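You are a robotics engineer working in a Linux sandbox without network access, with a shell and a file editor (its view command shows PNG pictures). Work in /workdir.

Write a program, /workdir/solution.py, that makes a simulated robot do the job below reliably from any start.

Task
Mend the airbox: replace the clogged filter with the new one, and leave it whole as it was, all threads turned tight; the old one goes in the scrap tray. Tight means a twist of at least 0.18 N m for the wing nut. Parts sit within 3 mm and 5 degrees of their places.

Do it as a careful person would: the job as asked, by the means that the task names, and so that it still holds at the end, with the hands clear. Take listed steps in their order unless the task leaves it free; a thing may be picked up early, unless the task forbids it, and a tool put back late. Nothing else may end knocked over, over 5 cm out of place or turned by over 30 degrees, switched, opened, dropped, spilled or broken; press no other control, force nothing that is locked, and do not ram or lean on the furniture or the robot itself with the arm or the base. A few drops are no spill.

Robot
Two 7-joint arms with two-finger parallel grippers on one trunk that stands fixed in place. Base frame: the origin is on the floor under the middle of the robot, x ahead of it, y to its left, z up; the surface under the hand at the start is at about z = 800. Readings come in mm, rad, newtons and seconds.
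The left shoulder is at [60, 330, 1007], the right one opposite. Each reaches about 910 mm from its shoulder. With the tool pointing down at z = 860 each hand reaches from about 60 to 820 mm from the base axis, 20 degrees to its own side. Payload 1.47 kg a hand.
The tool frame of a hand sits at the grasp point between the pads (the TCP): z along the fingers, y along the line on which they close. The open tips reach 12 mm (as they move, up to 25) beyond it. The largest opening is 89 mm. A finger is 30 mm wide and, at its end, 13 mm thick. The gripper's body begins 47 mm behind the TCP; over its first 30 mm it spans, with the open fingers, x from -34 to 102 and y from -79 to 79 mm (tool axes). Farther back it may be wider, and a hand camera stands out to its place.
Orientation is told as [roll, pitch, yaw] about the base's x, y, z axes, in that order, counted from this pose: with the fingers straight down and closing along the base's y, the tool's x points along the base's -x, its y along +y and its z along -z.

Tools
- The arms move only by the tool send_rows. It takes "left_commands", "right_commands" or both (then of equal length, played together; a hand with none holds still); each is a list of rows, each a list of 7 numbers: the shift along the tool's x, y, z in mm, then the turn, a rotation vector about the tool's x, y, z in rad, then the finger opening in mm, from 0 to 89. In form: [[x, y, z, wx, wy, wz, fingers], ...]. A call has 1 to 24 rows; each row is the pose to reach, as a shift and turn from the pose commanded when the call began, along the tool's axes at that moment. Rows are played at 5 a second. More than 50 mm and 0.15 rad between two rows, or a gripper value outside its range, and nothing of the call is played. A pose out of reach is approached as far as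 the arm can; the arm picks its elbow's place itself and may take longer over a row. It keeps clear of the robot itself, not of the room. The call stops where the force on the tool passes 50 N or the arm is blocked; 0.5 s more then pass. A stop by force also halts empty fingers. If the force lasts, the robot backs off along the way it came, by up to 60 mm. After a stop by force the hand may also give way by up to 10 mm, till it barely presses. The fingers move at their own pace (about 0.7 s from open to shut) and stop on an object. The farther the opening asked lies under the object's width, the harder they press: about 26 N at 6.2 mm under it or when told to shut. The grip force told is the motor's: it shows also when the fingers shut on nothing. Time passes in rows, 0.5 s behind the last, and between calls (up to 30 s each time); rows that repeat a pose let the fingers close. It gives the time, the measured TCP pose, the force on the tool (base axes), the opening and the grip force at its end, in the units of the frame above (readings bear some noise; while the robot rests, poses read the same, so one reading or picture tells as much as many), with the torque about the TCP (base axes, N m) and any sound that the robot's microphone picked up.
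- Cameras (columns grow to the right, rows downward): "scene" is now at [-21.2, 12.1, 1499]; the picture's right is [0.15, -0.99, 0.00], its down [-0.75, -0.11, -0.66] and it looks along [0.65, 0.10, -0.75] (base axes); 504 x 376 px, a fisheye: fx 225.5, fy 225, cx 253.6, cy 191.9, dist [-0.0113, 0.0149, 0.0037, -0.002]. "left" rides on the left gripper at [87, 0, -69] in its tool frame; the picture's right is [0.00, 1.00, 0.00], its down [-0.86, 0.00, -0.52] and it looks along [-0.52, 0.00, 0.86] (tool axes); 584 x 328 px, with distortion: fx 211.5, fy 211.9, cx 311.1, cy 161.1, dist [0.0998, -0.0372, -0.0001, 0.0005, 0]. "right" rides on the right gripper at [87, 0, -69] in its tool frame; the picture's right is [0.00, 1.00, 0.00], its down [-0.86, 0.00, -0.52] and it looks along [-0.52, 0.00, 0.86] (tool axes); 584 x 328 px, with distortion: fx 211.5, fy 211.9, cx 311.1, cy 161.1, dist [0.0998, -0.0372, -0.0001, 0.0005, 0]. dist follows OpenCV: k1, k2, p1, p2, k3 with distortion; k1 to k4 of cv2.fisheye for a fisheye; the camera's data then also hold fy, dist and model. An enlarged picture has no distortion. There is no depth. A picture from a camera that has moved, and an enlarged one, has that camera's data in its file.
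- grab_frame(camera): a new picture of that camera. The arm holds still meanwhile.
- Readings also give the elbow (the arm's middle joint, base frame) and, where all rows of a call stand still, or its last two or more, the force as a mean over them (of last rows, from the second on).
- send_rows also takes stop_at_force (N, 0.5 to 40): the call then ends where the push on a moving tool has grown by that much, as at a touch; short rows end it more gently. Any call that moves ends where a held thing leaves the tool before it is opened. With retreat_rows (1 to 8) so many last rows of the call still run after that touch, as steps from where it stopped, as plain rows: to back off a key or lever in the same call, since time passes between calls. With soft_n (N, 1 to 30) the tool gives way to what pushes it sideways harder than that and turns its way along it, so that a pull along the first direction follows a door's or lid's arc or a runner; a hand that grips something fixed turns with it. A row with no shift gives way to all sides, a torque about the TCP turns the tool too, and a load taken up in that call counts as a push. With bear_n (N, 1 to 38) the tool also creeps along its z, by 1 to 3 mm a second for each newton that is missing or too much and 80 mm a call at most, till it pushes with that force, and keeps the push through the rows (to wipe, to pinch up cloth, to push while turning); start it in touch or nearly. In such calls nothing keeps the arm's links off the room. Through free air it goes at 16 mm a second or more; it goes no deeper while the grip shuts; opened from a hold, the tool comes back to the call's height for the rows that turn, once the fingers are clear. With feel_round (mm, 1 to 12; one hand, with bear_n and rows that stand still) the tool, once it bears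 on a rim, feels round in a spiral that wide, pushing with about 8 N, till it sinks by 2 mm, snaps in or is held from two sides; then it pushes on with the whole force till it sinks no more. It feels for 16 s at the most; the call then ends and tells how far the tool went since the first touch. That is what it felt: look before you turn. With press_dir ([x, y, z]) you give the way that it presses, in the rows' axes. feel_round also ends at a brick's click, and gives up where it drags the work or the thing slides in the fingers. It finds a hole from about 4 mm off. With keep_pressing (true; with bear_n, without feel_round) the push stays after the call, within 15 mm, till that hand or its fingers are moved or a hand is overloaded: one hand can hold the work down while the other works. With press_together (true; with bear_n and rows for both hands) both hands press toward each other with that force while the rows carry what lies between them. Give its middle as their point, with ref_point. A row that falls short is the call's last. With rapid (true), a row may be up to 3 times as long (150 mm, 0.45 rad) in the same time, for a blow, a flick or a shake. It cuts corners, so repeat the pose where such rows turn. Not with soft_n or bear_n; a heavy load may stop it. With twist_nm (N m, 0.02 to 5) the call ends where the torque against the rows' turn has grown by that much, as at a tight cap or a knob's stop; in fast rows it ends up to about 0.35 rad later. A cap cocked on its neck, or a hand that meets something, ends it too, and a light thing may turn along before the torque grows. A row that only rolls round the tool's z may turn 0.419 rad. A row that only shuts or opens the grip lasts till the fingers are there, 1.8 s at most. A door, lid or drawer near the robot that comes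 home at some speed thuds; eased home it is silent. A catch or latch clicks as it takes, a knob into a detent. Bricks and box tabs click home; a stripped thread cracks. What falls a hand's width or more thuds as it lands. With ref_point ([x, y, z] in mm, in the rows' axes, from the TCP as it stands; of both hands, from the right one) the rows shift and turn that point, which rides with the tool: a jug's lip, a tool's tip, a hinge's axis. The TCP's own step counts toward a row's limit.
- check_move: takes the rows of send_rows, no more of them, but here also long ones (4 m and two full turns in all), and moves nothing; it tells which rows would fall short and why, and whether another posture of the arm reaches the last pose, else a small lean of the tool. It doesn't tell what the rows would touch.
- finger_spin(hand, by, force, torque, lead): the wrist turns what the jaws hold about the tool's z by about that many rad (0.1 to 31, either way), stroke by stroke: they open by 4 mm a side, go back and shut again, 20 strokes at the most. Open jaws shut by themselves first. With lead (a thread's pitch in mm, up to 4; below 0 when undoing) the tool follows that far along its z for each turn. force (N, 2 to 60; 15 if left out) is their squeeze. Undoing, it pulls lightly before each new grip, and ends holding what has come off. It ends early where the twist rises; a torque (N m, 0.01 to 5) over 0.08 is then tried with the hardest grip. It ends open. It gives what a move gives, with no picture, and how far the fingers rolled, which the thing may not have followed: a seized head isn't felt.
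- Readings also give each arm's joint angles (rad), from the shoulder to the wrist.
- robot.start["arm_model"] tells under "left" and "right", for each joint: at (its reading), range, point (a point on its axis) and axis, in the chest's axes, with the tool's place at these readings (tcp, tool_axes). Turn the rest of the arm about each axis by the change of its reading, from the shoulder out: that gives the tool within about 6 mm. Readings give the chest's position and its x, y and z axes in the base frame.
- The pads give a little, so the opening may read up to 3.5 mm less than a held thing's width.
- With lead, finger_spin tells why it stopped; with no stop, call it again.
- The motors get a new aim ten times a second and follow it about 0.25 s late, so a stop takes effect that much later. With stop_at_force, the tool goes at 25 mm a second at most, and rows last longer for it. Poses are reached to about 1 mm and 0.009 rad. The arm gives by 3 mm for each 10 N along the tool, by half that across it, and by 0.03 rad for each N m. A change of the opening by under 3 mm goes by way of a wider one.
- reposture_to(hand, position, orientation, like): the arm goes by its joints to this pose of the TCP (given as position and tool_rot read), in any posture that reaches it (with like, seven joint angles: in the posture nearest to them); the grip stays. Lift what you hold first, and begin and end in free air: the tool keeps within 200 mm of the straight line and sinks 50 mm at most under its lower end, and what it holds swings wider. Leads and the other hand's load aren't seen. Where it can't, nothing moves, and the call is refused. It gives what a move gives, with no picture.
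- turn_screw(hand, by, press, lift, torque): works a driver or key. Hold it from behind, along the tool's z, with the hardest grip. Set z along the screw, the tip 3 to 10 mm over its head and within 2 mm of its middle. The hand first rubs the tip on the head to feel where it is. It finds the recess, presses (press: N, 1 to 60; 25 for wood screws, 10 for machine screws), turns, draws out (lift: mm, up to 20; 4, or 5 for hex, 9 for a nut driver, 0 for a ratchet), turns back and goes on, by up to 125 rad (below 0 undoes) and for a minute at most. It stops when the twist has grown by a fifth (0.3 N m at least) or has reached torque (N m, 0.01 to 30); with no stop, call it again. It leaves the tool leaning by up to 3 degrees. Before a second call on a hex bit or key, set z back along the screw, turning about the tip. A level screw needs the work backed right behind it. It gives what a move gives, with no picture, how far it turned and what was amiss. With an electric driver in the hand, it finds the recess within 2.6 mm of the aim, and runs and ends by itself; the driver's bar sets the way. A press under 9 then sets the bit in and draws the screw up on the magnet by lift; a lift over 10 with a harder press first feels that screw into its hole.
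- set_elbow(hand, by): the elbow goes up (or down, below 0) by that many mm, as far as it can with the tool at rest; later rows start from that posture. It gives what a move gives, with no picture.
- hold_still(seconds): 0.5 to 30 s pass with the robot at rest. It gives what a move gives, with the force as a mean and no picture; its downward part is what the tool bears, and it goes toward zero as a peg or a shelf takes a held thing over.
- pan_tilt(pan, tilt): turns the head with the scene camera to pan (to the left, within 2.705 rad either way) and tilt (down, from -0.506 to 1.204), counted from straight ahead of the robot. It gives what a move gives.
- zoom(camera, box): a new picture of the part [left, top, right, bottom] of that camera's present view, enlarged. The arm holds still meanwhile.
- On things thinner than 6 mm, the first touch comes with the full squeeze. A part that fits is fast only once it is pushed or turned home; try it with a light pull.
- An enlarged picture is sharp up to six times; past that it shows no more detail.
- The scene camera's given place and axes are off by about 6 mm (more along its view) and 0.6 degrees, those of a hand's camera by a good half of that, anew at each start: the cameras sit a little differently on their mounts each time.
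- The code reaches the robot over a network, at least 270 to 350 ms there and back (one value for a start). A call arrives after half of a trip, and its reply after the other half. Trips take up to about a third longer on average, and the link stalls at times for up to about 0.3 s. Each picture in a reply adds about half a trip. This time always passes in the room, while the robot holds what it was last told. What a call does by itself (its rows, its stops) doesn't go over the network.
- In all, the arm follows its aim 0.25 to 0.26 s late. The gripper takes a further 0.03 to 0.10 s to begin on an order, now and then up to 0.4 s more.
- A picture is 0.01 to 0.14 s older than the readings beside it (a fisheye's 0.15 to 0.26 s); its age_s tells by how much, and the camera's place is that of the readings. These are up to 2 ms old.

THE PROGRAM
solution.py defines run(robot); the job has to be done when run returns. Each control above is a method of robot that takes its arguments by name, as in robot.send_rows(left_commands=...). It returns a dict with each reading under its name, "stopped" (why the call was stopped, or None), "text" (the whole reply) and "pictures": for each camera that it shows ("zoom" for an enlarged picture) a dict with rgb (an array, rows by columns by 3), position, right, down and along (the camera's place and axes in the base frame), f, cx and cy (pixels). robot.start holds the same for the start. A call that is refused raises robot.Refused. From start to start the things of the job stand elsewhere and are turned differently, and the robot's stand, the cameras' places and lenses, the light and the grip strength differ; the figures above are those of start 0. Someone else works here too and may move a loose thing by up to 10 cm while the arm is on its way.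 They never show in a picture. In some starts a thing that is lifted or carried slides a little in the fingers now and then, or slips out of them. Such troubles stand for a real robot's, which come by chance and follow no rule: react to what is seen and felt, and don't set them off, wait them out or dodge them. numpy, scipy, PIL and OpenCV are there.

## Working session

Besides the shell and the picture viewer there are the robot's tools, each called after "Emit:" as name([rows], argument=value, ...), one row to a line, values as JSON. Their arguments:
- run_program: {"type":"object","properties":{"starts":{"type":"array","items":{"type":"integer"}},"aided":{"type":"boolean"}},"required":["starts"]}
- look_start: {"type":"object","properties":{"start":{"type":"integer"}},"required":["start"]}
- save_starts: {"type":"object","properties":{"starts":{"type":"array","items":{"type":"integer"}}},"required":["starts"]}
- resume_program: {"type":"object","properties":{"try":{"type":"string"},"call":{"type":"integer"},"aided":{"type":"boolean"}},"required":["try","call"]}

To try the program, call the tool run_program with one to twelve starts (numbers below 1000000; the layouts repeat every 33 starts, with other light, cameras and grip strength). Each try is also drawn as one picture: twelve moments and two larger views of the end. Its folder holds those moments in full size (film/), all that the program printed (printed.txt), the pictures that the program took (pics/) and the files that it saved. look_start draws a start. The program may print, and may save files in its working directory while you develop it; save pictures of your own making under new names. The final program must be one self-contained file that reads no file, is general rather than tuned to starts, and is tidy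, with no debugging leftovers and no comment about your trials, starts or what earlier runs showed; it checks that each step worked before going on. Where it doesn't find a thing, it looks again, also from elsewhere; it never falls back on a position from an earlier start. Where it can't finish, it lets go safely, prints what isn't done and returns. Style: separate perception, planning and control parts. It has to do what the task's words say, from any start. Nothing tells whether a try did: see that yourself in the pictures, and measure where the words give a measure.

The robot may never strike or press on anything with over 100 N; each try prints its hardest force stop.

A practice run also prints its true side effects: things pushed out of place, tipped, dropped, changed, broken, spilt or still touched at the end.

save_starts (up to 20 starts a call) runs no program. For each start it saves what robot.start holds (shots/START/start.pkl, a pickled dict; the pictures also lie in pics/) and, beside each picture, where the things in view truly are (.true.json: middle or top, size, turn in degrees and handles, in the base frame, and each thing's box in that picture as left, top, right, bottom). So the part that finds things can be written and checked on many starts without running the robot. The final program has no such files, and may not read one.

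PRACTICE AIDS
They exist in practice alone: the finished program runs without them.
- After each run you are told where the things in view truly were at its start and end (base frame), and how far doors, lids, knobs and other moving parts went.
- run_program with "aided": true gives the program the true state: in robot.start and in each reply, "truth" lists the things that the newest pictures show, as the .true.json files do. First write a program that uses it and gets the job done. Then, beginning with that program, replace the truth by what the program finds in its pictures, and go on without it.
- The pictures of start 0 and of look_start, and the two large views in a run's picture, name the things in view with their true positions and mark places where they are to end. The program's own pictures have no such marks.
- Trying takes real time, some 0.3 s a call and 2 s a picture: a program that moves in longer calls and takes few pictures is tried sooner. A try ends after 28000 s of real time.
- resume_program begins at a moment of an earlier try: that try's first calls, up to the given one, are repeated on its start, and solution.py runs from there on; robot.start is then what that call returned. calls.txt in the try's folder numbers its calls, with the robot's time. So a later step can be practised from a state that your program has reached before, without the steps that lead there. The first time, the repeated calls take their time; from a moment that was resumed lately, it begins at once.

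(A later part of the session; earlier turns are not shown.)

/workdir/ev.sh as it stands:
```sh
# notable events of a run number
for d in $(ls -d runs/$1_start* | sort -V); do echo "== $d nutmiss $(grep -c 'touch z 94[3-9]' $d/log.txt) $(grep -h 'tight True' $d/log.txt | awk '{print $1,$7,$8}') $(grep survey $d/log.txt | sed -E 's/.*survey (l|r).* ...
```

```bash
cd /workdir && bash ev.sh 028 '' 10; echo; sed -E 's/ q \[.*//; s/ +/ /g' runs/028_start102/log.txt | cut -c1-200 | grep -v stroke | sed -n '1,70p'
```

```text
== runs/028_start100 nutmiss 0 286 -0.05 0.46] l n 9 res 0.3 edges [(135, 139)]
208 402.9 JUMP wing nut [545.0, -124.0, 809.0] -> [520.0, -179.0, 809.0] tilt 0
210 403.9 measure wing nut None 0.04 guess [544.8 -123.9 799.9 y-43 t0.0] TRUE[520 -179 800 y155 t0]@210
212 408.4 EXC take Astray the fingers didn't close on the wing nut
== runs/028_start101 nutmiss 0 293 -0.13 0.38] l n 9 res 0.9 edges [(135, 139)]
171 362.0 ! send_rows stopped in row 9 (left hand): the held thing left the tool 
171 362.0 EXC put Astray the new filter slipped out of the fingers
== runs/028_start102 nutmiss 2  l n 9 res 0.6 edges [(135, 139)]
222 432.5 ! send_rows stopped in row 7 (left hand): the held thing left the tool 
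222 432.5 EXC put Astray the wing nut slipped out of the fingers
240 507.0 JUMP wing nut [492.0, 119.0, 806.0] -> [495.0, 125.0, 807.0] tilt 95
292 648.6 ! send_rows stopped in row 16 (left hand): the held thing left the tool ['heard: thud']
292 648.6 EXC put Astray the wing nut slipped out of the fingers
293 649.7 JUMP wing nut [795.0, 357.0, 11.0] -> [764.0, 306.0, 7.0] tilt 90
351 898.8 measure wing nut None 0.06 guess [597.7 90.5 900.7 y99 t90.2] TRUE[764 306 -4 y156 t90]@351
351 898.8 EXC take Astray the wing nut isn't where it was
580 1883.0 EXC find Trouble can't find the wing nut
== runs/028_start103 nutmiss 0 487 0.5 ] l n 8 res 0.7 edges [(180, 139)]
118 244.6 EXC put Stuck the wing nut doesn't come off
137 309.1 JUMP wing nut [520.0, 350.0, 923.0] -> [519.0, 350.0, 929.0] tilt 0
138 310.2 JUMP wing nut [519.0, 350.0, 929.0] -> [520.0, 350.0, 923.0] tilt 0
154 338.7 ! send_rows stopped in row 7 (left hand): the held thing left the tool ['heard: thud']
154 338.7 EXC put Astray the wing nut slipped out of the fingers
163 380.0 EXC move OutOfReach no way to take the wing nut
205 466.1 EXC move OutOfReach no way to take the wing nut
231 517.7 JUMP wing nut [598.0, 387.0, 807.0] -> [694.0, 376.0, 807.0] tilt 90
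268 602.8 EXC take Astray the fingers met something on their way to the wing nut
313 739.2 JUMP wing nut [542.0, 504.0, 810.0] -> [545.0, 510.0, 806.0] tilt 122
== runs/028_start104 nutmiss 6 448 0.39] [ l n 9 res 0.8 edges [(180, 139)]
r n 9 res 0.8 edges [(180, 139)]
139 288.2 ! send_rows stopped in row 1 (left hand): the held thing left the tool 
139 288.2 EXC put Astray the cover slipped out of the fingers
165 371.0 measure cover None 0.33 guess [626.1 420.9 873.8 y-80 t141.5] TRUE[622 444 782 y3 t142]@165
206 462.2 measure cover None 0.20 guess [506.2 400.9 842.8 y-143 t90.4] TRUE[543 414 796 y-70 t90]@206
324 647.6 ! send_rows stopped in row 7 (left hand): the held thing left the tool 
324 647.6 EXC put Astray the wing nut slipped out of the fingers
== runs/028_start105 nutmiss 0  l n 9 res 0.5 edges [(135, 139), (-135, 352)]
196 378.3 ! send_rows stopped in row 8 (left hand): the held thing left the tool 
196 378.3 EXC put Astray the cover slipped out of the fingers
236 437.9 ! send_rows stopped in row 11 (left hand): the held thing left the tool ['heard: thud']
236 437.9 EXC put Astray the wing nut slipped out of the fingers
245 451.2 EXC move OutOfReach no way to take the wing nut
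264 493.2 EXC move OutOfReach no way to take the wing nut
286 526.8 EXC move OutOfReach no way to take the wing nut
== runs/028_start106 nutmiss 0 267 0.43] [-0.5 l n 9 res 0.3 edges [(180, 136)]
== runs/028_start107 nutmiss 2 282 0.37] [ l n 9 res 0.5 edges [(135, 139)]
== runs/028_start108 nutmiss 0 270 0.53] [-0.1 l n 9 res 0.6 edges [(135, 139), (-135, 355)]
113 246.9 EXC put Astray the wing nut slipped out of the fingers
114 248.0 JUMP wing nut [508.0, 103.0, 834.0] -> [508.0, 103.0, 809.0] tilt 0
114 248.0 ! send_rows stopped in row 1 (left hand): the held thing left the tool 
== runs/028_start109 nutmiss 3 290 0.56] [0. l n 9 res 0.6 edges [(135, 139)]
== runs/028_start110 nutmiss 2 278 0.58] [ l n 9 res 1.0 edges [(135, 139)]
== runs/028_start111 nutmiss 0 271 0.42] [-2.1 l n 9 res 0.6 edges [(180, 136)]

 0 0.0 found [619.2 83.6 800.2 y47 t0.0] [('new filter', '[738.3 207.9 800.0 y-0 t0.0]'), ('scrap tray', '[510.6 -103.3 800.6 y27 t0.0]')]
 38 74.7 survey left [615.7 92.1 799.9 y45 t0.0] TRUE[615 92 831 y-135 t0]@38 mount [ 5.58 0.58 -11.5 ] n 9 res 0.6 edges [(135, 139)]
 38 74.7 ARM left
 47 104.9 pin new filter [742.5 216.8 799.5 y0 t0.3] 0.63 guess [743.9 217.1 800.3 y0 t0.0] TRUE[743 217 800 y-37 t0]@47
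 47 104.9 find new filter [742.5 216.8 799.9 y0 t0.0] TRUE[743 217 800 y-37 t0]@47
 56 119.5 pin scrap tray [515.2 -102.0 800.3 y23 t0.0] 0.63 guess [514.3 -102.2 800.0 y22 t0.0] TRUE[517 -102 800 y-156 t0]@56
 56 119.5 find scrap tray [515.2 -102.0 799.9 y23 t0.0] TRUE[517 -102 800 y-156 t0]@56
 59 124.5 measure wing nut [614.2 91.5 907.5 y45 t0.1] 0.54 guess [615.7 92.1 907.9 y0 t0.0] TRUE[615 92 908 y-135 t0]@59
 73 157.0 free False
 83 184.7 free False
 93 212.9 free False
 97 222.8 free True
102 229.8 measure wing nut [614.5 92.5 913.4 y58 t0.0] 0.57 guess [615.7 92.1 913.9 y0 t0.0] TRUE[615 92 914 y-122 t0]@102
106 237.9 measure wing nut [615.1 92.4 913.9 y58 t0.0] 0.57 guess [615.7 92.1 913.9 y58 t0.0] TRUE[615 92 914 y-122 t0]@106
110 243.7 measure wing nut [616.1 92.1 913.8 y57 t0.0] 0.65 guess [615.1 92.4 913.9 y58 t0.0] TRUE[615 92 914 y-122 t0]@110
111 246.5 TOOK wing nut g0 tilt 0 wind 1.4 stretch 0.86 open 14.8 F [ 1.8 -1.1 0.6]
114 252.8 in_hand wing nut d [0.38 0.19 0.33] rot [0.03 0.68 0.27] [479.6 42.1 889.6 y-35 t0.7] 0.60 open 14.8 TRUE[479 43 890 y145 t0]@114
117 261.4 touch z 826.4 of 819.3 F [0.2 0.3 0.2] TRUE[480 42 800 y145 t0]@117
119 264.0 PUT wing nut [479.4 42.5 799.9 y-34 t0.0] TRUE[480 42 800 y145 t0]@119
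121 265.1 measure wing nut [479.6 41.7 799.6 y-35 t0.2] 0.62 guess [479.4 42.5 799.9 y-34 t0.0] TRUE[480 42 800 y145 t0]@121
125 272.8 measure cover [615.2 92.1 830.7 y-0 t0.0] 0.66 guess [615.7 92.1 830.9 y0 t0.0] TRUE[615 92 831 y-135 t0]@125
129 278.0 measure cover [614.7 92.7 830.4 y0 t0.0] 0.61 guess [615.2 92.1 830.7 y-0 t0.0] TRUE[615 92 831 y-135 t0]@129
130 280.4 TOOK cover g0 tilt 10 wind -0.1 stretch 0.78 open 36.7 F [-0.3 0. -0.1]
133 285.3 in_hand cover d [-0.05 0.09 0.18] rot [0.09 0.31 0. ] [665.2 -44.3 889.8 y0 t0.3] 0.58 open 36.7 TRUE[665 -44 890 y-135 t0]@133
136 294.0 touch z 889.7 of 881.6 F [-1. 0. 0.9] TRUE[666 -44 800 y-135 t0]@136
138 296.6 PUT cover [665.3 -44.2 799.9 y-0 t0.0] TRUE[666 -44 800 y-135 t0]@138
140 297.7 measure cover [665.0 -44.2 799.2 y-0 t0.1] 0.69 guess [665.3 -44.2 799.9 y-0 t0.0] TRUE[666 -44 800 y-135 t0]@140
144 308.0 measure clogged filter [615.7 91.5 829.9 y-0 t0.0] 0.76 guess [615.7 92.1 829.9 y0 t0.0] TRUE[615 92 830 y-135 t0]@144
148 313.8 measure clogged filter [615.5 91.7 830.0 y-0 t0.0] 0.73 guess [615.7 91.5 829.9 y-0 t0.0] TRUE[615 92 830 y-135 t0]@148
149 316.4 TOOK clogged filter g0 tilt 0 wind 1.5 stretch 0.84 open 55.6 F [ 0.5 -0.1 0. ]
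152 321.6 in_hand clogged filter d [-0.22 0.11 0.42] rot [ 0.08 -0.59 0. ] [515.2 -102.3 889.5 y-0 t0.6] 0.65 open 55.4 TRUE[515 -102 890 y-139 t0]@152
154 323.6 measure scrap tray [517.3 -102.4 800.0 y24 t0.0] 0.63 guess [515.2 -102.0 799.9 y23 t0.0] TRUE[517 -102 800 y-156 t0]@154
157 333.8 touch z 860.4 of 851.0 F [-0.1 0.4 -0.2] TRUE[515 -102 804 y-139 t1]@157
159 336.5 PUT clogged filter [515.2 -102.0 803.9 y-0 t0.0] TRUE[515 -102 804 y-140 t0]@159
161 337.5 measure clogged filter [515.9 -102.1 803.5 y-0 t0.2] 0.80 guess [515.2 -102.0 803.9 y-0 t0.0] TRUE[515 -102 804 y-140 t0]@161
165 344.6 measure new filter [743.3 217.1 800.1 y0 t0.0] 0.84 guess [742.5 216.8 799.9 y0 t0.0] TRUE[743 217 800 y-37 t0]@165
169 350.8 measure new filter [743.5 216.3 799.7 y0 t0.0] 0.90 guess [743.3 217.1 800.1 y0 t0.0] TRUE[743 217 800 y-37 t0]@169
170 353.4 TOOK new filter g0 tilt 10 wind -0.1 stretch 0.90 open 54.8 F [-0.1 0. 0.1]
172 356.9 in_hand new filter d [-0.19 0.13 0.41] rot [ 0.12 -0.44 0. ] [615.5 92.0 938.5 y0 t0.5] 0.72 open 54.8 TRUE[617 92 938 y-37 t0]@172
177 366.4 touch z 887.8 of 882.3 F [ 0.3 -0.4 1.4] TRUE[616 93 830 y-37 t0]@177
179 369.0 PUT new filter [615.7 92.1 829.9 y0 t0.0] TRUE[616 93 830 y-37 t0]@179
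181 370.1 measure new filter [615.9 91.8 829.6 y0 t0.2] 0.86 guess [615.7 92.1 829.9 y0 t0.0] TRUE[616 93 830 y-37 t0]@181
185 375.6 measure cover [665.4 -44.2 799.8 y-0 t0.0] 0.68 guess [665.0 -44.2 799.9 y-0 t0.0] TRUE[666 -44 800 y-135 t0]@185
189 381.3 measure cover [666.0 -44.0 799.7 y-0 t0.0] 0.60 guess [665.4 -44.2 799.8 y-0 t0.0] TRUE[666 -44 800 y-135 t0]@189
190 384.0 TOOK cover g0 tilt 10 wind 0.0 stretch 0.93 open 36.8 F [0.4 1.3 0. ]
192 387.2 in_hand cover d [0.39 0.1 0.38] rot [0.07 0.01 0. ] [616.0 91.7 904.4 y0 t0.1] 0.67 open 36.8 TRUE[616 93 906 y-135 t0]@192
196 394.3 touch z 949.0 of 943.7 F [ 0. -0.2 -0.9] TRUE[616 92 859 y-135 t0]@196
198 395.4 in_hand cover d [-0. 0. 0.] rot [0. 0. 0.] [615.2 90.4 869.9 y0 t0.1] 0.64 open 36.8 TRUE[616 92 871 y-135 t0]@198
201 400.8 touch z 949.0 of 943.7 F [-2.5 1.9 1.3] TRUE[616 92 860 y-135 t0]@201
203 401.9 in_hand cover d [-0. 0. 0.] rot [0. 0. 0.] [616.2 92.1 870.0 y0 t0.2] 0.67 open 36.8 TRUE[617 92 872 y-135 t0]@203
208 411.2 touch z 919.6 of 915.7 F [0.1 0. 0. ] TRUE[615 93 831 y-135 t0]@208
210 413.9 PUT cover [615.7 92.1 830.9 y0 t0.0] TRUE[615 93 831 y-135 t0]@210
212 415.1 measure cover [615.2 92.6 830.0 y0 t0.2] 0.70 guess [615.7 92.1 830.9 y0 t0.0] TRUE[615 93 831 y-135 t0]@212
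216 420.3 measure wing nut [480.1 42.1 799.9 y-35 t0.0] 0.68 guess [479.6 41.7 799.9 y-35 t0.0] TRUE[480 42 800 y145 t0]@216
220 427.7 measure wing nut [481.1 41.7 799.7 y-35 t0.0] 0.67 guess [480.1 42.1 799.9 y-35 t0.0] TRUE[480 42 800 y145 t0]@220
221 430.3 TOOK wing nut g0 tilt 0 wind -0.0 stretch 0.68 open 15.0 F [-0.1 -0.4 0.4]
222 432.5 ! send_rows stopped in row 7 (left hand): the held thing left the tool; the commanded pose is now the measured one 
222 432.5 EXC put Astray the wing nut slipped out of the fingers
231 472.8 pin wing nut [495.7 111.1 814.0 y-170 t121.5] 0.57 guess [494.3 112.5 810.4 y-170 t119.9] TRUE[492 119 795 y-170 t122]@231
231 472.8 find wing nut [495.7 111.1 814.0 y-170 t121.5] TRUE[492 119 795 y-170 t122]@231
235 496.8 measure wing nut [492.6 112.7 813.8 y-170 t121.5] 0.68 guess [495.7 111.1 814.0 y-170 t121.5] TRUE[492 119 795 y-170 t122]@235
239 503.9 measure wing nut [493.4 112.0 811.2 y-171 t121.5] 0.62 guess [492.6 112.7 813.8 y-170 t121.5] TRUE[492 119 795 y-170 t122]@239
240 507.0 JUMP wing nut [492.0, 119.0, 806.0] -> [495.0, 125.0, 807.0] tilt 95
240 507.0 TOOK wing nut g5 tilt 122 wind 2.5 stretch 0.63 open 13.7 F [ 2.1 -0.4 3.9]
241 511.6 in_hand wing nut d [0. 0. 0.] rot [0. 0. 0.] [691.1 181.9 900.8 y140 t121.5] 0.00 open 13.7 TRUE[700 189 878 y90 t95]@241
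244 518.4 touch z 831.5 of 817.8 F [-0.3 0. 0.4] TRUE[701 189 794 y90 t95]@244
244 518.4 in_hand wing nut d [0. 0. 0.] rot [0. 0. 0.] [691.5 181.0 816.4 y140 t121.4] 0.00 open 13.7 TRUE[701 189 794 y90 t95]@244
246 521.1 PUT wing nut [691.1 181.9 810.8 y140 t121.5] TRUE[700 190 796 y92 t90]@246
256 566.0 pin wing nut [692.0 189.7 807.4 y93 t92.1] 0.64 guess [691.8 189.1 808.2 y95 t90.9] TRUE[700 190 796 y92 t90]@256
256 566.0 find wing nut [692.0 189.7 807.7 y93 t92.1] TRUE[700 190 796 y92 t90]@256
```

```bash
cd /workdir && f(){ sed -E 's/ q \[.*//; s/ +/ /g; s/; the commanded pose.*one//' runs/$1/log.txt | cut -c1-190 | grep -v stroke | awk -v a=$2 -v b=$3 '$1>=a && $1<=b'; }; f 028_start102 256 300; echo; f 028_start105 190 290; echo; f 028_start103 100 345
```

```text
256 566.0 pin wing nut [692.0 189.7 807.4 y93 t92.1] 0.64 guess [691.8 189.1 808.2 y95 t90.9] TRUE[700 190 796 y92 t90]@256
256 566.0 find wing nut [692.0 189.7 807.7 y93 t92.1] TRUE[700 190 796 y92 t90]@256
260 579.7 measure wing nut [691.1 189.5 807.6 y93 t92.1] 0.67 guess [692.0 189.7 807.7 y93 t92.1] TRUE[700 190 796 y92 t90]@260
264 587.2 measure wing nut [690.4 189.5 807.6 y95 t92.1] 0.58 guess [691.1 189.5 807.6 y93 t92.1] TRUE[700 190 796 y92 t90]@264
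265 590.0 TOOK wing nut g4 tilt 90 wind 0.3 stretch 0.93 open 36.8 F [ 0.6 -0.4 1.3]
267 594.7 in_hand wing nut d [-0.34 -0. -0.09] rot [0.04 1.38 0.06] [657.0 219.8 893.6 y85 t30.1] 0.66 open 36.8 TRUE[662 219 888 y87 t29]@267
270 603.9 touch z 829.7 of 822.3 F [-0.7 0.5 0.6] TRUE[662 219 798 y87 t31]@270
272 606.6 PUT wing nut [657.2 219.8 803.9 y85 t31.5] TRUE[657 220 800 y86 t0]@272
282 622.0 pin wing nut [658.0 219.8 800.8 y87 t0.6] 0.41 guess [655.9 220.1 799.8 y87 t0.0] TRUE[657 220 800 y86 t0]@282
282 622.0 find wing nut [658.0 219.8 799.9 y87 t0.0] TRUE[657 220 800 y86 t0]@282
286 634.6 measure wing nut [656.9 220.8 799.8 y86 t0.0] 0.75 guess [658.0 219.8 799.9 y87 t0.0] TRUE[657 220 800 y86 t0]@286
290 641.8 measure wing nut [657.0 220.2 799.7 y85 t0.0] 0.73 guess [656.9 220.8 799.8 y86 t0.0] TRUE[657 220 800 y86 t0]@290
291 644.7 TOOK wing nut g0 tilt 0 wind 1.7 stretch 0.82 open 15.3 F [-0.1 0.3 0.1]
292 648.6 ! send_rows stopped in row 16 (left hand): the held thing left the tool ['heard: thud']
292 648.6 EXC put Astray the wing nut slipped out of the fingers
293 649.7 JUMP wing nut [795.0, 357.0, 11.0] -> [764.0, 306.0, 7.0] tilt 90

190 368.3 measure cover [678.3 -36.1 800.4 y-0 t0.0] 0.69 guess [678.5 -35.9 800.1 y-0 t0.0] TRUE[679 -36 800 y-135 t0]@190
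194 373.6 measure cover [679.4 -36.2 800.5 y-0 t0.0] 0.59 guess [678.3 -36.1 800.4 y-0 t0.0] TRUE[679 -36 800 y-135 t0]@194
195 376.0 TOOK cover g0 tilt 10 wind 0.0 stretch 0.94 open 36.9 F [-0.5 -0.6 1.8]
196 378.3 ! send_rows stopped in row 8 (left hand): the held thing left the tool 
196 378.3 EXC put Astray the cover slipped out of the fingers
205 389.1 pin cover [720.7 -17.1 799.2 y-0 t0.2] 0.77 guess [721.0 -17.6 799.8 y0 t0.0] TRUE[719 -20 800 y-125 t0]@205
205 389.1 find cover [720.7 -17.1 800.1 y-0 t0.0] TRUE[719 -20 800 y-125 t0]@205
209 394.9 measure cover [719.1 -19.6 800.3 y-0 t0.0] 0.73 guess [720.7 -17.1 800.1 y-0 t0.0] TRUE[719 -20 800 y-125 t0]@209
213 400.1 measure cover [719.5 -20.5 800.4 y-0 t0.0] 0.60 guess [719.1 -19.6 800.3 y-0 t0.0] TRUE[719 -20 800 y-125 t0]@213
214 402.6 TOOK cover g0 tilt 20 wind -0.0 stretch 0.92 open 36.7 F [-0.4 0.6 0.7]
216 405.8 in_hand cover d [0.37 0.02 0.73] rot [-0.01 -0.15 -0. ] [650.7 127.3 905.3 y-0 t0.2] 0.62 open 36.9 TRUE[650 126 903 y-128 t1]@216
222 416.0 touch z 924.5 of 917.5 F [ 0.5 -0.8 0.5] TRUE[650 128 831 y-128 t1]@222
224 418.7 PUT cover [650.1 127.6 831.1 y0 t0.0] TRUE[650 128 831 y-128 t0]@224
226 419.7 measure cover [650.0 127.4 831.5 y0 t0.4] 0.72 guess [650.1 127.6 831.1 y0 t0.0] TRUE[650 128 831 y-128 t0]@226
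230 424.9 measure wing nut [756.5 253.9 800.1 y-6 t0.0] 0.77 guess [755.9 253.6 800.1 y-6 t0.0] TRUE[756 254 800 y174 t0]@230
234 432.1 measure wing nut [755.9 254.5 800.2 y-5 t0.0] 0.77 guess [756.5 253.9 800.1 y-6 t0.0] TRUE[756 254 800 y174 t0]@234
235 434.5 TOOK wing nut g0 tilt 10 wind 0.0 stretch 0.90 open 14.7 F [-0.2 -0.2 0. ]
236 437.9 ! send_rows stopped in row 11 (left hand): the held thing left the tool ['heard: thud']
236 437.9 EXC put Astray the wing nut slipped out of the fingers
245 451.2 pin wing nut [712.9 162.6 798.9 y144 t0.4] 0.74 guess [714.6 163.7 800.0 y143 t0.0] TRUE[713 163 800 y-37 t0]@245
245 451.2 find wing nut [712.9 162.6 800.1 y144 t0.0] TRUE[713 163 800 y-37 t0]@245
245 451.2 EXC move OutOfReach no way to take the wing nut
249 468.3 measure cover [650.4 127.7 831.6 y0 t0.0] 0.70 guess [650.0 127.4 831.5 y0 t0.0] TRUE[650 128 831 y-128 t0]@249
253 473.4 measure cover [650.7 128.1 831.8 y0 t0.0] 0.61 guess [650.4 127.7 831.6 y0 t0.0] TRUE[650 128 831 y-128 t0]@253
254 475.9 TOOK cover g0 tilt 10 wind -0.2 stretch 0.81 open 36.4 F [-0.5 0. 1.8]
257 481.0 in_hand cover d [-0.59 -0. 10.82] rot [0.01 0.33 0. ] [679.9 -35.5 879.3 y0 t0.3] 0.61 open 35.8 TRUE[680 -36 879 y-129 t0]@257
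260 489.6 touch z 900.3 of 892.3 F [-0.4 0.2 -0.6] TRUE[678 -35 800 y-129 t0]@260
262 492.2 PUT cover [678.8 -34.9 800.1 y0 t0.0] TRUE[678 -35 800 y-129 t0]@262
264 493.2 measure cover [678.7 -35.1 800.1 y0 t0.1] 0.69 guess [678.8 -34.9 800.1 y0 t0.0] TRUE[678 -35 800 y-129 t0]@264
264 493.2 EXC move OutOfReach no way to take the wing nut
268 500.0 measure cover [679.0 -35.6 800.0 y0 t0.0] 0.69 guess [678.7 -35.1 800.1 y0 t0.0] TRUE[678 -35 800 y-129 t0]@268
272 505.2 measure cover [677.4 -34.9 800.3 y0 t0.0] 0.62 guess [679.0 -35.6 800.0 y0 t0.0] TRUE[678 -35 800 y-129 t0]@272
274 508.8 TOOK cover g0 tilt 10 wind 0.0 stretch 0.94 open 36.5 F [ 0.8 -0.2 0.7]
276 512.0 in_hand cover d [0.41 0.01 0.22] rot [ 0.01 -0.28 0. ] [650.5 127.4 905.7 y0 t0.3] 0.63 open 36.5 TRUE[650 127 905 y-129 t0]@276
282 522.9 touch z 921.6 of 915.7 F [ 0.7 0.2 -0.3] TRUE[650 128 831 y-129 t0]@282
284 525.8 PUT cover [650.1 127.6 831.1 y0 t0.0] TRUE[650 128 831 y-129 t0]@284
286 526.8 measure cover [650.8 127.3 831.4 y0 t0.3] 0.70 guess [650.1 127.6 831.1 y0 t0.0] TRUE[650 128 831 y-129 t0]@286
286 526.8 EXC move OutOfReach no way to take the wing nut
288 532.8 END cpu 90 ['TRUE[713 163 800 y-37 t0]@288', 'TRUE[650 128 831 y-129 t0]@288', 'TRUE[650 127 830 y177 t0]@288', 'TRUE[496 -28 804 y-135 t0]@288', 'TRUE[496 -27 800 y-121 t0]@288']

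101 217.0 free True
106 224.0 measure wing nut [519.5 349.2 913.4 y92 t0.1] 0.60 guess [519.9 349.8 913.9 y0 t0.0] TRUE[520 350 914 y92 t0]@106
110 232.3 measure wing nut [520.3 349.7 914.0 y92 t0.0] 0.47 guess [519.9 349.8 913.9 y92 t0.0] TRUE[520 350 914 y92 t0]@110
114 237.8 measure wing nut [520.2 350.0 913.9 y92 t0.0] 0.56 guess [520.3 349.7 914.0 y92 t0.0] TRUE[520 350 914 y92 t0]@114
115 240.5 TOOK wing nut g0 tilt 0 wind 1.6 stretch 0.65 open 15.1 F [-1.2 0.4 0. ]
118 244.6 PUT wing nut [520.2 350.0 913.9 y92 t0.0] TRUE[520 350 914 y90 t0]@118
118 244.6 EXC put Stuck the wing nut doesn't come off
127 287.0 pin wing nut [519.3 348.6 912.9 y92 t3.9] 0.49 guess [518.2 349.1 909.0 y91 t2.7] TRUE[520 350 914 y90 t0]@127
127 287.0 find wing nut [519.3 348.6 912.9 y92 t0.0] TRUE[520 350 914 y90 t0]@127
130 295.9 measure wing nut [517.6 349.5 912.7 y89 t0.1] 0.63 guess [519.9 349.8 912.9 y0 t0.0] TRUE[520 350 914 y90 t0]@130
137 309.1 JUMP wing nut [520.0, 350.0, 923.0] -> [519.0, 350.0, 929.0] tilt 0
138 310.2 JUMP wing nut [519.0, 350.0, 929.0] -> [520.0, 350.0, 923.0] tilt 0
138 310.2 free True
143 317.2 measure wing nut [519.4 350.1 912.8 y92 t0.1] 0.63 guess [519.9 349.8 913.9 y0 t0.0] TRUE[520 350 914 y93 t0]@143
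147 325.9 measure wing nut [520.3 350.2 913.9 y92 t0.0] 0.46 guess [519.9 349.8 913.9 y92 t0.0] TRUE[520 350 914 y93 t0]@147
151 331.4 measure wing nut [519.5 350.6 913.8 y93 t0.0] 0.54 guess [520.3 350.2 913.9 y92 t0.0] TRUE[520 350 914 y93 t0]@151
152 334.2 TOOK wing nut g0 tilt 0 wind 1.6 stretch 0.65 open 14.9 F [-3.1 -0.3 1.2]
154 338.7 ! send_rows stopped in row 7 (left hand): the held thing left the tool ['heard: thud']
154 338.7 EXC put Astray the wing nut slipped out of the fingers
163 380.0 pin wing nut [600.7 396.7 806.2 y-23 t91.6] 0.68 guess [602.3 399.3 807.0 y-19 t88.2] TRUE[598 387 796 y-23 t90]@163
163 380.0 find wing nut [600.7 396.7 807.7 y-23 t91.6] TRUE[598 387 796 y-23 t90]@163
163 380.0 EXC move OutOfReach no way to take the wing nut
167 398.6 measure cover [519.6 349.7 830.9 y-0 t0.0] 0.68 guess [519.9 349.8 830.9 y0 t0.0] TRUE[520 350 831 y-90 t0]@167
171 404.0 measure cover [520.9 349.7 830.9 y0 t0.0] 0.55 guess [519.6 349.7 830.9 y-0 t0.0] TRUE[520 350 831 y-90 t0]@171
173 407.6 TOOK cover g0 tilt 0 wind -0.0 stretch 0.64 open 36.8 F [0. 0.3 0.4]
176 412.3 in_hand cover d [0.58 0. 0.36] rot [ 0.01 0.45 -0. ] [647.3 303.6 889.6 y-0 t0.4] 0.60 open 36.8 TRUE[646 303 890 y-93 t0]@176
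179 421.0 touch z 888.5 of 879.5 F [ 0.6 -0.1 1.1] TRUE[646 304 800 y-93 t0]@179
181 423.7 PUT cover [646.7 303.6 799.9 y-0 t0.0] TRUE[646 304 800 y-93 t0]@181
183 424.7 measure cover [646.8 303.6 799.9 y-0 t0.4] 0.65 guess [646.7 303.6 799.9 y-0 t0.0] TRUE[646 304 800 y-93 t0]@183
187 435.4 measure clogged filter [520.2 350.7 830.1 y0 t0.0] 0.69 guess [519.9 349.8 829.9 y0 t0.0] TRUE[520 350 830 y-90 t0]@187
191 441.1 measure clogged filter [519.3 351.9 830.3 y0 t0.0] 0.66 guess [520.2 350.7 830.1 y0 t0.0] TRUE[520 350 830 y-90 t0]@191
193 444.8 TOOK clogged filter g0 tilt 0 wind 2.0 stretch 0.62 open 55.4 F [-1.1 0.3 1.4]
196 449.9 in_hand clogged filter d [-0.3 0.05 -0.41] rot [-0.03 0.25 0. ] [612.9 162.3 890.4 y0 t0.3] 0.65 open 55.4 TRUE[614 161 890 y-90 t0]@196
198 452.2 measure scrap tray [613.3 163.2 799.9 y68 t0.0] 0.73 guess [612.7 162.6 799.9 y68 t0.0] TRUE[614 165 800 y-111 t0]@198
201 462.4 touch z 859.2 of 850.1 F [-0.6 0.4 -0.1] TRUE[614 162 804 y-90 t0]@201
203 465.1 PUT clogged filter [612.7 162.6 803.9 y0 t0.0] TRUE[614 162 804 y-90 t0]@203
205 466.1 measure clogged filter [613.4 162.8 804.8 y0 t0.1] 0.74 guess [612.7 162.6 803.9 y0 t0.0] TRUE[614 162 804 y-90 t0]@205
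205 466.1 EXC move OutOfReach no way to take the wing nut
209 477.2 measure new filter [624.5 446.5 800.0 y0 t0.0] 0.91 guess [622.7 445.8 799.9 y0 t0.0] TRUE[623 447 800 y-112 t0]@209
213 483.3 measure new filter [624.5 447.1 800.5 y0 t0.0] 0.82 guess [624.5 446.5 800.0 y0 t0.0] TRUE[623 447 800 y-112 t0]@213
214 486.1 TOOK new filter g0 tilt 0 wind -0.2 stretch 0.78 open 55.2 F [-0.9 -0.4 0.3]
216 489.1 in_hand new filter d [-0.29 -0. -0.26] rot [-0.03 -0.1 -0. ] [519.6 349.8 939.2 y0 t0.1] 0.79 open 55.2 TRUE[519 354 942 y-112 t0]@216
221 498.9 touch z 884.8 of 879.3 F [-0.2 -0.4 -0.3] TRUE[520 350 830 y-112 t0]@221
223 501.6 PUT new filter [519.9 349.8 829.9 y0 t0.0] TRUE[520 350 830 y-112 t0]@223
225 502.6 measure new filter [520.7 350.6 830.5 y0 t0.4] 0.88 guess [519.9 349.8 829.9 y0 t0.0] TRUE[520 350 830 y-112 t0]@225
229 511.2 measure wing nut [601.6 395.0 807.6 y-24 t91.6] 0.71 guess [600.7 396.7 807.7 y-23 t91.6] TRUE[598 387 796 y-23 t90]@229
231 517.7 JUMP wing nut [598.0, 387.0, 807.0] -> [694.0, 376.0, 807.0] tilt 90
231 517.7 touch z 837.4 of 828.0 F [0.1 0. 0.3] 
241 532.7 pin scrap tray [612.1 161.6 800.4 y68 t0.0] 0.63 guess [611.8 163.2 800.4 y68 t0.0] TRUE[614 165 800 y-111 t0]@241
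241 532.7 find scrap tray [612.1 161.6 799.9 y68 t0.0] TRUE[614 165 800 y-111 t0]@241
250 545.9 pin cover [647.0 301.7 799.1 y-0 t0.4] 0.61 guess [646.6 301.8 800.5 y-0 t0.0] TRUE[647 303 800 y-93 t0]@250
250 545.9 find cover [647.0 301.7 799.9 y-0 t0.0] TRUE[647 303 800 y-93 t0]@250
259 559.7 pin clogged filter [613.4 159.9 804.2 y0 t0.9] 0.73 guess [611.9 160.8 800.2 y-0 t0.0] TRUE[614 162 804 y-90 t0]@259
259 559.7 find clogged filter [613.4 159.9 803.9 y0 t0.0] TRUE[614 162 804 y-90 t0]@259
268 602.8 pin wing nut [682.2 375.9 803.5 y75 t90.5] 0.42 guess [684.7 373.8 809.4 y75 t91.1] TRUE[694 376 796 y76 t90]@268
268 602.8 find wing nut [682.2 375.9 807.5 y75 t90.5] TRUE[694 376 796 y76 t90]@268
268 602.8 EXC take Astray the fingers met something on their way to the wing nut
277 625.0 pin wing nut [683.8 377.0 804.9 y76 t91.2] 0.46 guess [683.7 375.7 807.6 y76 t90.5] TRUE[694 376 796 y76 t90]@277
277 625.0 find wing nut [683.8 377.0 807.6 y76 t91.2] TRUE[694 376 796 y76 t90]@277
281 642.2 measure wing nut [684.6 378.1 807.5 y75 t91.2] 0.69 guess [683.8 377.0 807.6 y76 t91.2] TRUE[694 376 796 y76 t90]@281
285 649.7 measure wing nut [683.6 376.5 805.7 y75 t91.2] 0.67 guess [684.6 378.1 807.5 y75 t91.2] TRUE[694 376 796 y76 t90]@285
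287 653.7 TOOK wing nut g5 tilt 91 wind 1.2 stretch 0.87 open 18.1 F [ 0.4 -0.4 -0.4]
288 658.5 in_hand wing nut d [0. 0. 0.] rot [0. 0. 0.] [545.2 493.5 897.4 y170 t90.0] 0.00 open 18.1 TRUE[544 502 882 y169 t89]@288
291 665.7 touch z 826.9 of 817.8 F [ 0.1 -0.3 -0.4] TRUE[545 502 795 y169 t89]@291
293 668.4 PUT wing nut [545.2 493.5 807.4 y170 t90.0] TRUE[546 502 796 y169 t90]@293
303 713.6 pin wing nut [544.9 494.4 809.8 y169 t93.1] 0.55 guess [547.1 494.3 810.0 y169 t93.2] TRUE[546 502 796 y169 t90]@303
303 713.6 find wing nut [544.9 494.4 807.9 y169 t93.1] TRUE[546 502 796 y169 t90]@303
307 725.9 measure wing nut [544.3 494.0 807.8 y167 t93.1] 0.62 guess [544.9 494.4 807.9 y169 t93.1] TRUE[546 502 796 y169 t90]@307
311 733.5 measure wing nut [544.5 494.6 807.5 y166 t93.1] 0.56 guess [544.3 494.0 807.8 y167 t93.1] TRUE[546 502 796 y169 t90]@311
313 739.2 JUMP wing nut [542.0, 504.0, 810.0] -> [545.0, 510.0, 806.0] tilt 122
313 739.2 EXC take Astray the fingers didn't close on the wing nut
322 781.4 pin wing nut [545.9 500.3 806.4 y-179 t122.9] 0.65 guess [548.9 501.1 812.3 y-178 t123.2] TRUE[545 510 795 y-178 t122]@322
322 781.4 find wing nut [545.9 500.3 811.8 y-179 t122.9] TRUE[545 510 795 y-178 t122]@322
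326 801.8 measure wing nut [545.9 502.9 811.6 y-179 t122.9] 0.65 guess [545.9 500.3 811.8 y-179 t122.9] TRUE[545 510 795 y-178 t122]@326
330 809.0 measure wing nut [545.1 501.9 810.1 y-179 t122.9] 0.67 guess [545.9 502.9 811.6 y-179 t122.9] TRUE[545 510 795 y-178 t122]@330
332 813.0 JUMP wing nut [545.0, 510.0, 806.0] -> [553.0, 519.0, 807.0] tilt 120
332 813.0 TOOK wing nut g5 tilt 123 wind 0.2 stretch 0.69 open 15.6 F [ 0.1 0.1 -0.1]
333 815.5 in_hand wing nut d [0. 0. 0.] rot [0. 0. 0.] [499.5 465.4 901.8 y-172 t122.9] 0.00 open 15.6 TRUE[507 483 886 y-123 t120]@333
336 822.8 touch z 825.9 of 817.8 F [ 0.7 -0.9 -0.2] TRUE[505 482 795 y-123 t120]@336
338 825.7 PUT wing nut [499.5 465.4 811.8 y-172 t122.9] TRUE[505 482 795 y-123 t122]@338
```

```bash
cd /workdir && cat t12.py; echo ------; cat t19.py; echo ------; cat t20.py; echo -----; cat dev.py; echo -----; cat inject.py; cat mv.py; cat t8.py
```

```text
from dev import *
AM=load('arm_model.pkl')
from multiprocessing import Pool
def setup(s):
    d,V,th=shot(s); b=Bench(); c=th['grey airbox cover']
    b.box=upright((*c['centre'][:2],800),np.radians(c['yaw']))
    tr=th.get('scrap tray') or {4:dict(centre=[614,165],yaw=-111),22:dict(centre=[541,-280],yaw=-100),28:dict(centre=[522,-300],yaw=-100),30:dict(centre=[574,-160],yaw=-120)}[s]
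    b.places={NEW_FILTER:upright((*th['new filter']['centre'][:2],800)),TRAY:upright((*tr['centre'][:2],800),np.radians(tr['yaw'])),COVER:b.seat(31),OLD_FILTER:b.seat(30),NUT:b.seat(114,1.0)}
    b.edges=[(heading(np.radians(c['yaw']-90)),136.)]; b.views=V[1:]
    return b
R={h:Reach(AM[h],np.array([0,0,1007.])) for h in('left','right')}
def f(s):
    rng=np.random.default_rng(s); b=setup(s); base=dict(b.places)
    h=min(R,key=lambda h:max(np.array([np.linalg.norm((x[:3,3]-R[h].shoulder)[:2]) for x in(b.box,b.places[NEW_FILTER],b.places[TRAY])])/(660,830,790)))
    P=Planner(R[h],b); P2=Planner(R['left' if h=='right' else 'right'],b)
    o=f'{s:2d} {h[0]} d %d %d '%tuple(np.linalg.norm((b.box[:3,3]-p.reach.shoulder)[:2]) for p in(P,P2))
    park=lambda p:(lambda fr:P.free_spots(p,yaw_of(fr)))
    seat=lambda p,z:(lambda fr:[Place(b.seat(z,0 if p is COVER else yaw_of(fr)))])
    tray=lambda fr:[Place(upright(carry(b.places[TRAY],(x,y,4)),yaw_of(fr))) for x,y in((0,0),(20,0),(-20,0))]
    for k,(p,pl) in enumerate(((NUT,park(NUT)),(COVER,park(COVER)),(OLD_FILTER,tray),(NEW_FILTER,seat(NEW_FILTER,30)),(COVER,seat(COVER,31)),(NUT,seat(NUT,114)))):
        if k>=2:
            m=TRAY if k==2 else p; keep=b.places[m]; sky=P.skyline(without=m); res=''
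            while len(res)<6:
                fr=shifted(keep,rng.uniform(60,100)*heading(rng.uniform(0,7)))
                pts=carry(fr,m.cloud*(1,1,0))+UP
                if sky.headroom(pts,6)<0 or ((pts-b.box[:3,3])@b.edges[0][0]).max()>130: continue
                b.places[m]=fr
                res+='.' if P.choose_grasp(p,b.places[p],pl(b.places[p])) is not None else 'o' if P2.choose_grasp(p,b.places[p],pl(b.places[p])) is not None else 'X'
            b.places[m]=keep; o+=res+' '
        fr=b.places[p]; hold=P.choose_grasp(p,fr,pl(fr))
        if hold is None: o+='| NO '+p.name; break
        goal,route=P.choose_place(hold.tool_at(fr),hold,pl(fr)); b.places[p]=goal
    return o
if __name__=='__main__':
    print(vars(R['left']))
    for o in Pool(2).imap(f,range(33)): print(o,flush=True)
------
from t12 import *
import collections
PARTS={'nut':NUT,'cover':COVER,'new':NEW_FILTER,'old':OLD_FILTER}
def g(s):
    rng=np.random.default_rng(s); b=setup(s); out=[]
    h=min(R,key=lambda h:max(np.array([np.linalg.norm((x[:3,3]-R[h].shoulder)[:2]) for x in(b.box,b.places[NEW_FILTER],b.places[TRAY])])/(660,830,790)))
    Ps=[Planner(R[h],b),Planner(R['left' if h=='right' else 'right'],b)]; P=Ps[0]
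    part=PARTS[sys.argv[1]]; way=TUMBLES[part][int(sys.argv[2])]
    if part is not NUT:
        b.places[NUT]=P.free_spots(NUT,0)[0].frame
    if part not in (NUT,COVER): b.places[COVER]=P.free_spots(COVER,0)[0].frame
    if part is NEW_FILTER: b.places[OLD_FILTER]=raised(b.places[TRAY],4)
    wanted=in_the_tray if part is OLD_FILTER else on_the_stud
    sky=P.skyline(without=part)
    while len(out)<4:
        r=rng.uniform(60,220); pt=b.box[:3,3]+r*heading(rng.uniform(0,7))
        if b.rim(pt)<30: continue
        fr=upright(pt,rng.uniform(0,7))@resting(part,np.zeros(3),*way)
        if sky.headroom(carry(fr,part.cloud)+0.6*UP,0)<0: continue
        b.places[part]=fr; steps=[]; t=time.time()
        for k in range(4):
            for goals,p in itertools.product((wanted,parking,on_its_side),Ps):
                plan=p.plan_grasp(part,goals)
                if plan: break
            else: steps.append('NONE'); break
            f,hold=plan; tool=hold.tool_at(f); goal,_=p.choose_place(tool,hold,goals)
            steps.append('%s%s g%d tau%.0f lean%.0f>%.0f rho%.0f'%(goals.__name__,'' if p is P else '(other)',[x is hold.grip for x in GRIPS[part]].index(True),180-np.degrees(tilt_of(hold.tool)),180-np.degrees(tilt_of(tool)),180-np.degrees(tilt_of(hold.tool_at(goal))),np.degrees(tilt_of(goal))))
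            b.places[part]=goal if tilt_of(goal)>1 else upright((*part.middle(goal)[:2],800),yaw_of(goal))
            if goals is wanted: break
        out.append('%2d r%3d d%3d %4.1fs '%(s,r,np.linalg.norm((pt-P.reach.shoulder)[:2]),time.time()-t)+' | '.join(steps))
    return out
if __name__=='__main__':
    for o in Pool(2).imap(g,range(0,33,4)): print('\n'.join(o),flush=True)
------
from t12 import *
import collections
PARTS={'nut':NUT,'cover':COVER,'new':NEW_FILTER,'old':OLD_FILTER}
def g(s):
    rng=np.random.default_rng(s); b=setup(s); out=[]
    h=min(R,key=lambda h:max(np.array([np.linalg.norm((x[:3,3]-R[h].shoulder)[:2]) for x in(b.box,b.places[NEW_FILTER],b.places[TRAY])])/(660,830,790)))
    Ps=[Planner(R[h],b),Planner(R['left' if h=='right' else 'right'],b)]; P=Ps[0]
    part=NUT; way=([(0,0)]+TUMBLES[part])[int(sys.argv[1])]
    spot=P.free_spots(NUT,0)[0].frame[:3,3]; b.places[NUT]=upright(spot); park=P.free_spots(COVER,0)[0].frame
    while len(out)<10:
        b.places[COVER]=b.seat(31); sky=P.skyline(without=part)
        pt=b.box[:3,3]+rng.uniform(0.3,1)*(spot-b.box[:3,3])+rng.normal(0,25,3)*(1,1,0)
        for fl in (0,8):
            fr=upright(pt+fl*UP,rng.uniform(0,7))@resting(part,np.zeros(3),*way)
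            if sky.headroom(carry(fr,part.cloud)+0.6*UP,0)>=0: break
        else: continue
        b.places[part]=fr; res='none'
        for name,c in (('on',b.seat(31)),('off',park)):
            b.places[COVER]=c; sky=P.skyline(without=part)
            if any(p.grasps(part,fr,sky) for p in Ps): res=name; break
        out.append((int(apart(fr,b.box)//20*20),res))
    return out
if __name__=='__main__':
    c=collections.Counter(x for o in Pool(2).imap(g,range(0,33,2)) for x in o)
    for r in range(40,200,20): print(r,{k:c[r,k] for k in('on','off','none')})
-----
import pickle,glob,sys,time,os
src=''.join(open(f).read() for f in sorted(glob.glob('/workdir/src/[a-z]_*.py')))
exec(compile(src,'src','exec'))
from mont import mont
np.set_printoptions(precision=3,suppress=True,linewidth=200)
def load(f): return pickle.load(open(f,'rb'))
def draw(view,things,scale=1,text='',cols=((0,255,0),(255,255,0),(255,0,255),(0,255,255))):
    im=cv2.resize(view.picture['rgb'][:,:,::-1].copy(),None,fx=scale,fy=scale,interpolation=cv2.INTER_CUBIC)
    for i,(p,f) in enumerate(things):
        pts,_,seen=visible_edges(view,p,f,things[:i]+things[i+1:])
        for u in (view.project(pts[seen])+0.5)*scale-0.5:
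            if abs(u).max()<1e4: cv2.circle(im,(int(round(u[0]*8)),int(round(u[1]*8))),5,cols[i%len(cols)],-1,cv2.LINE_AA,3)
    cv2.putText(im,text,(5,18),0,0.55,(0,255,0),1)
    return im
def ps(T): return np.r_[T[:3,3].round(2),np.degrees(yaw_of(T)).round(1),np.degrees(tilt_of(T)).round(1)]

import json
def rpy(r): return Rotation.from_euler('xyz',r).as_matrix()@FINGERS_DOWN
def shot(s):
    d=load(f'/workdir/shots/{s}/start.pkl'); th={}
    for c in ['scene','left','right']:
        for t in json.load(open(f'/workdir/shots/{s}/pics/000_{c}.true.json'))['things']:
            if 'centre' in t: th.setdefault(t['name'],t)
    V=[View(d['pictures']['scene'])]+[View(d['pictures'][h],hiding=[(fingers(89),pose(d[h+'_position'],rpy(d[h+'_tool_rot'])))]) for h in('left','right')]
    return d,V,th
-----

def _inject():
    send=Arm.send; rng=_S['rng']
    def dropping(s,rows,**o):
        if s.hold and not o and len(rows)>=4 and _S.get('p_drop',0)>rng.random():
            k=int(rng.integers(1,len(rows))); h=s.hold
            at=h.part_at(s.aim@pose(rows[k][:3],turn(rows[k][3:6])))
            rows=[list(r) for r in rows[:k+3]]
            for r in rows[k:]: r[6]=h.grip.width+14
            send(s,rows); s.hold=None; send(s,[[0,0,0,0,0,0,0 if h.part is NUT and 0 else h.grip.width+14]]*2); s.hold=h; s.opening=0
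            b=_S['m'].bench.box; t=_S['truth'].get(_NAMES[h.part.name])
            _log('INJECT',h.part.name,'at r %.0f z %.0f'%(apart(at,b),at[2,3]-800),'-> r %.0f moved %.0f'%(np.linalg.norm(t['centre'][:2]-b[:2,3]),np.linalg.norm(t['centre'][:2]-at[:2,3])),_tr(h.part))
            return False
        return send(s,rows,**o)
    Arm.send=dropping
def _run(robot):
    m=Mechanic(robot)
    try:
        m.get_ready(); _S['p_drop']=0.4; m.remove_nut(); m.park(COVER); m.scrap(OLD_FILTER)
        for i in range(3):
            m.refit(NEW_FILTER); m.refit(COVER)
            try: m.seat(NUT)
            except OutOfReach: m.park(COVER); m.refit(COVER); m.seat(NUT)
            _log('ROUND',i)
            if _S['call']>520 or i==2: break
            m.free_nut(); m.park(COVER); m.park(NEW_FILTER)
    except Trouble as e: print('Stopped',e); _log('STOPPED',e)
    _S['p_drop']=0; m.let_go()
import sys
from t8 import *
ims=[]
for a in sys.argv[1:]:
    r,n=a.split(':'); r=r.replace('_','_start') if 'start' not in r else r
    v,d=lv(r,int(n)); im=np.ascontiguousarray(v.picture['rgb'][:,:,::-1]); im=cv2.resize(im,(584,328))
    cv2.putText(im,a,(4,14),0,0.5,(0,255,0),1); ims.append(im)
while len(ims)%3: ims.append(ims[0]*0)
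cv2.imwrite('v/a.png',np.vstack([np.hstack(ims[i:i+3]) for i in range(0,len(ims),3)]))
from dev import *
def lv(run,n):
    d=load(f'runs/{run}/v{n:03d}.pkl'); p=dict(d['picture']); p['rgb']=cv2.imdecode(p['rgb'],1)
    return View(p,d['frame'],[(fingers(d['opening']),d['tool'])]),d
if __name__=='__main__':
    ims=[]
    for n in (5,21,31,121):
        v,d=lv('020_start1',n)
        ims.append(cv2.resize(v.picture['rgb'][:,:,::-1],(700,394)))
    cv2.imwrite('v/a.png',np.vstack([np.hstack(ims[:2]),np.hstack(ims[2:])]))
```

```bash
cd /workdir && python3 mv.py 028_start105:240 028_start105:245 028_start105:264 028_start103:163; ls runs/028_start105/v2[34]*.pkl
```

```text
runs/028_start105/v230.pkl
runs/028_start105/v234.pkl
runs/028_start105/v239.pkl
runs/028_start105/v242.pkl
runs/028_start105/v245.pkl
runs/028_start105/v249.pklTraceback (most recent call last):
  File "/workdir/mv.py", line 6, in <module>
    v,d=lv(r,int(n)); im=np.ascontiguousarray(v.picture['rgb'][:,:,::-1]); im=cv2.resize(im,(584,328))
        ~~^^^^^^^^^^
  File "/workdir/t8.py", line 3, in lv
    d=load(f'runs/{run}/v{n:03d}.pkl'); p=dict(d['picture']); p['rgb']=cv2.imdecode(p['rgb'],1)
  File "/workdir/dev.py", line 6, in load
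    def load(f): return pickle.load(open(f,'rb'))
                                    ~~~~^^^^^^^^
FileNotFoundError: [Errno 2] No such file or directory: 'runs/028_start105/v240.pkl'
```

```bash
cd /workdir && python3 mv.py 028_start105:239 028_start105:242 028_start105:245 028_start103:157 028_start103:160 028_start103:163
```

```text
(no output)
```

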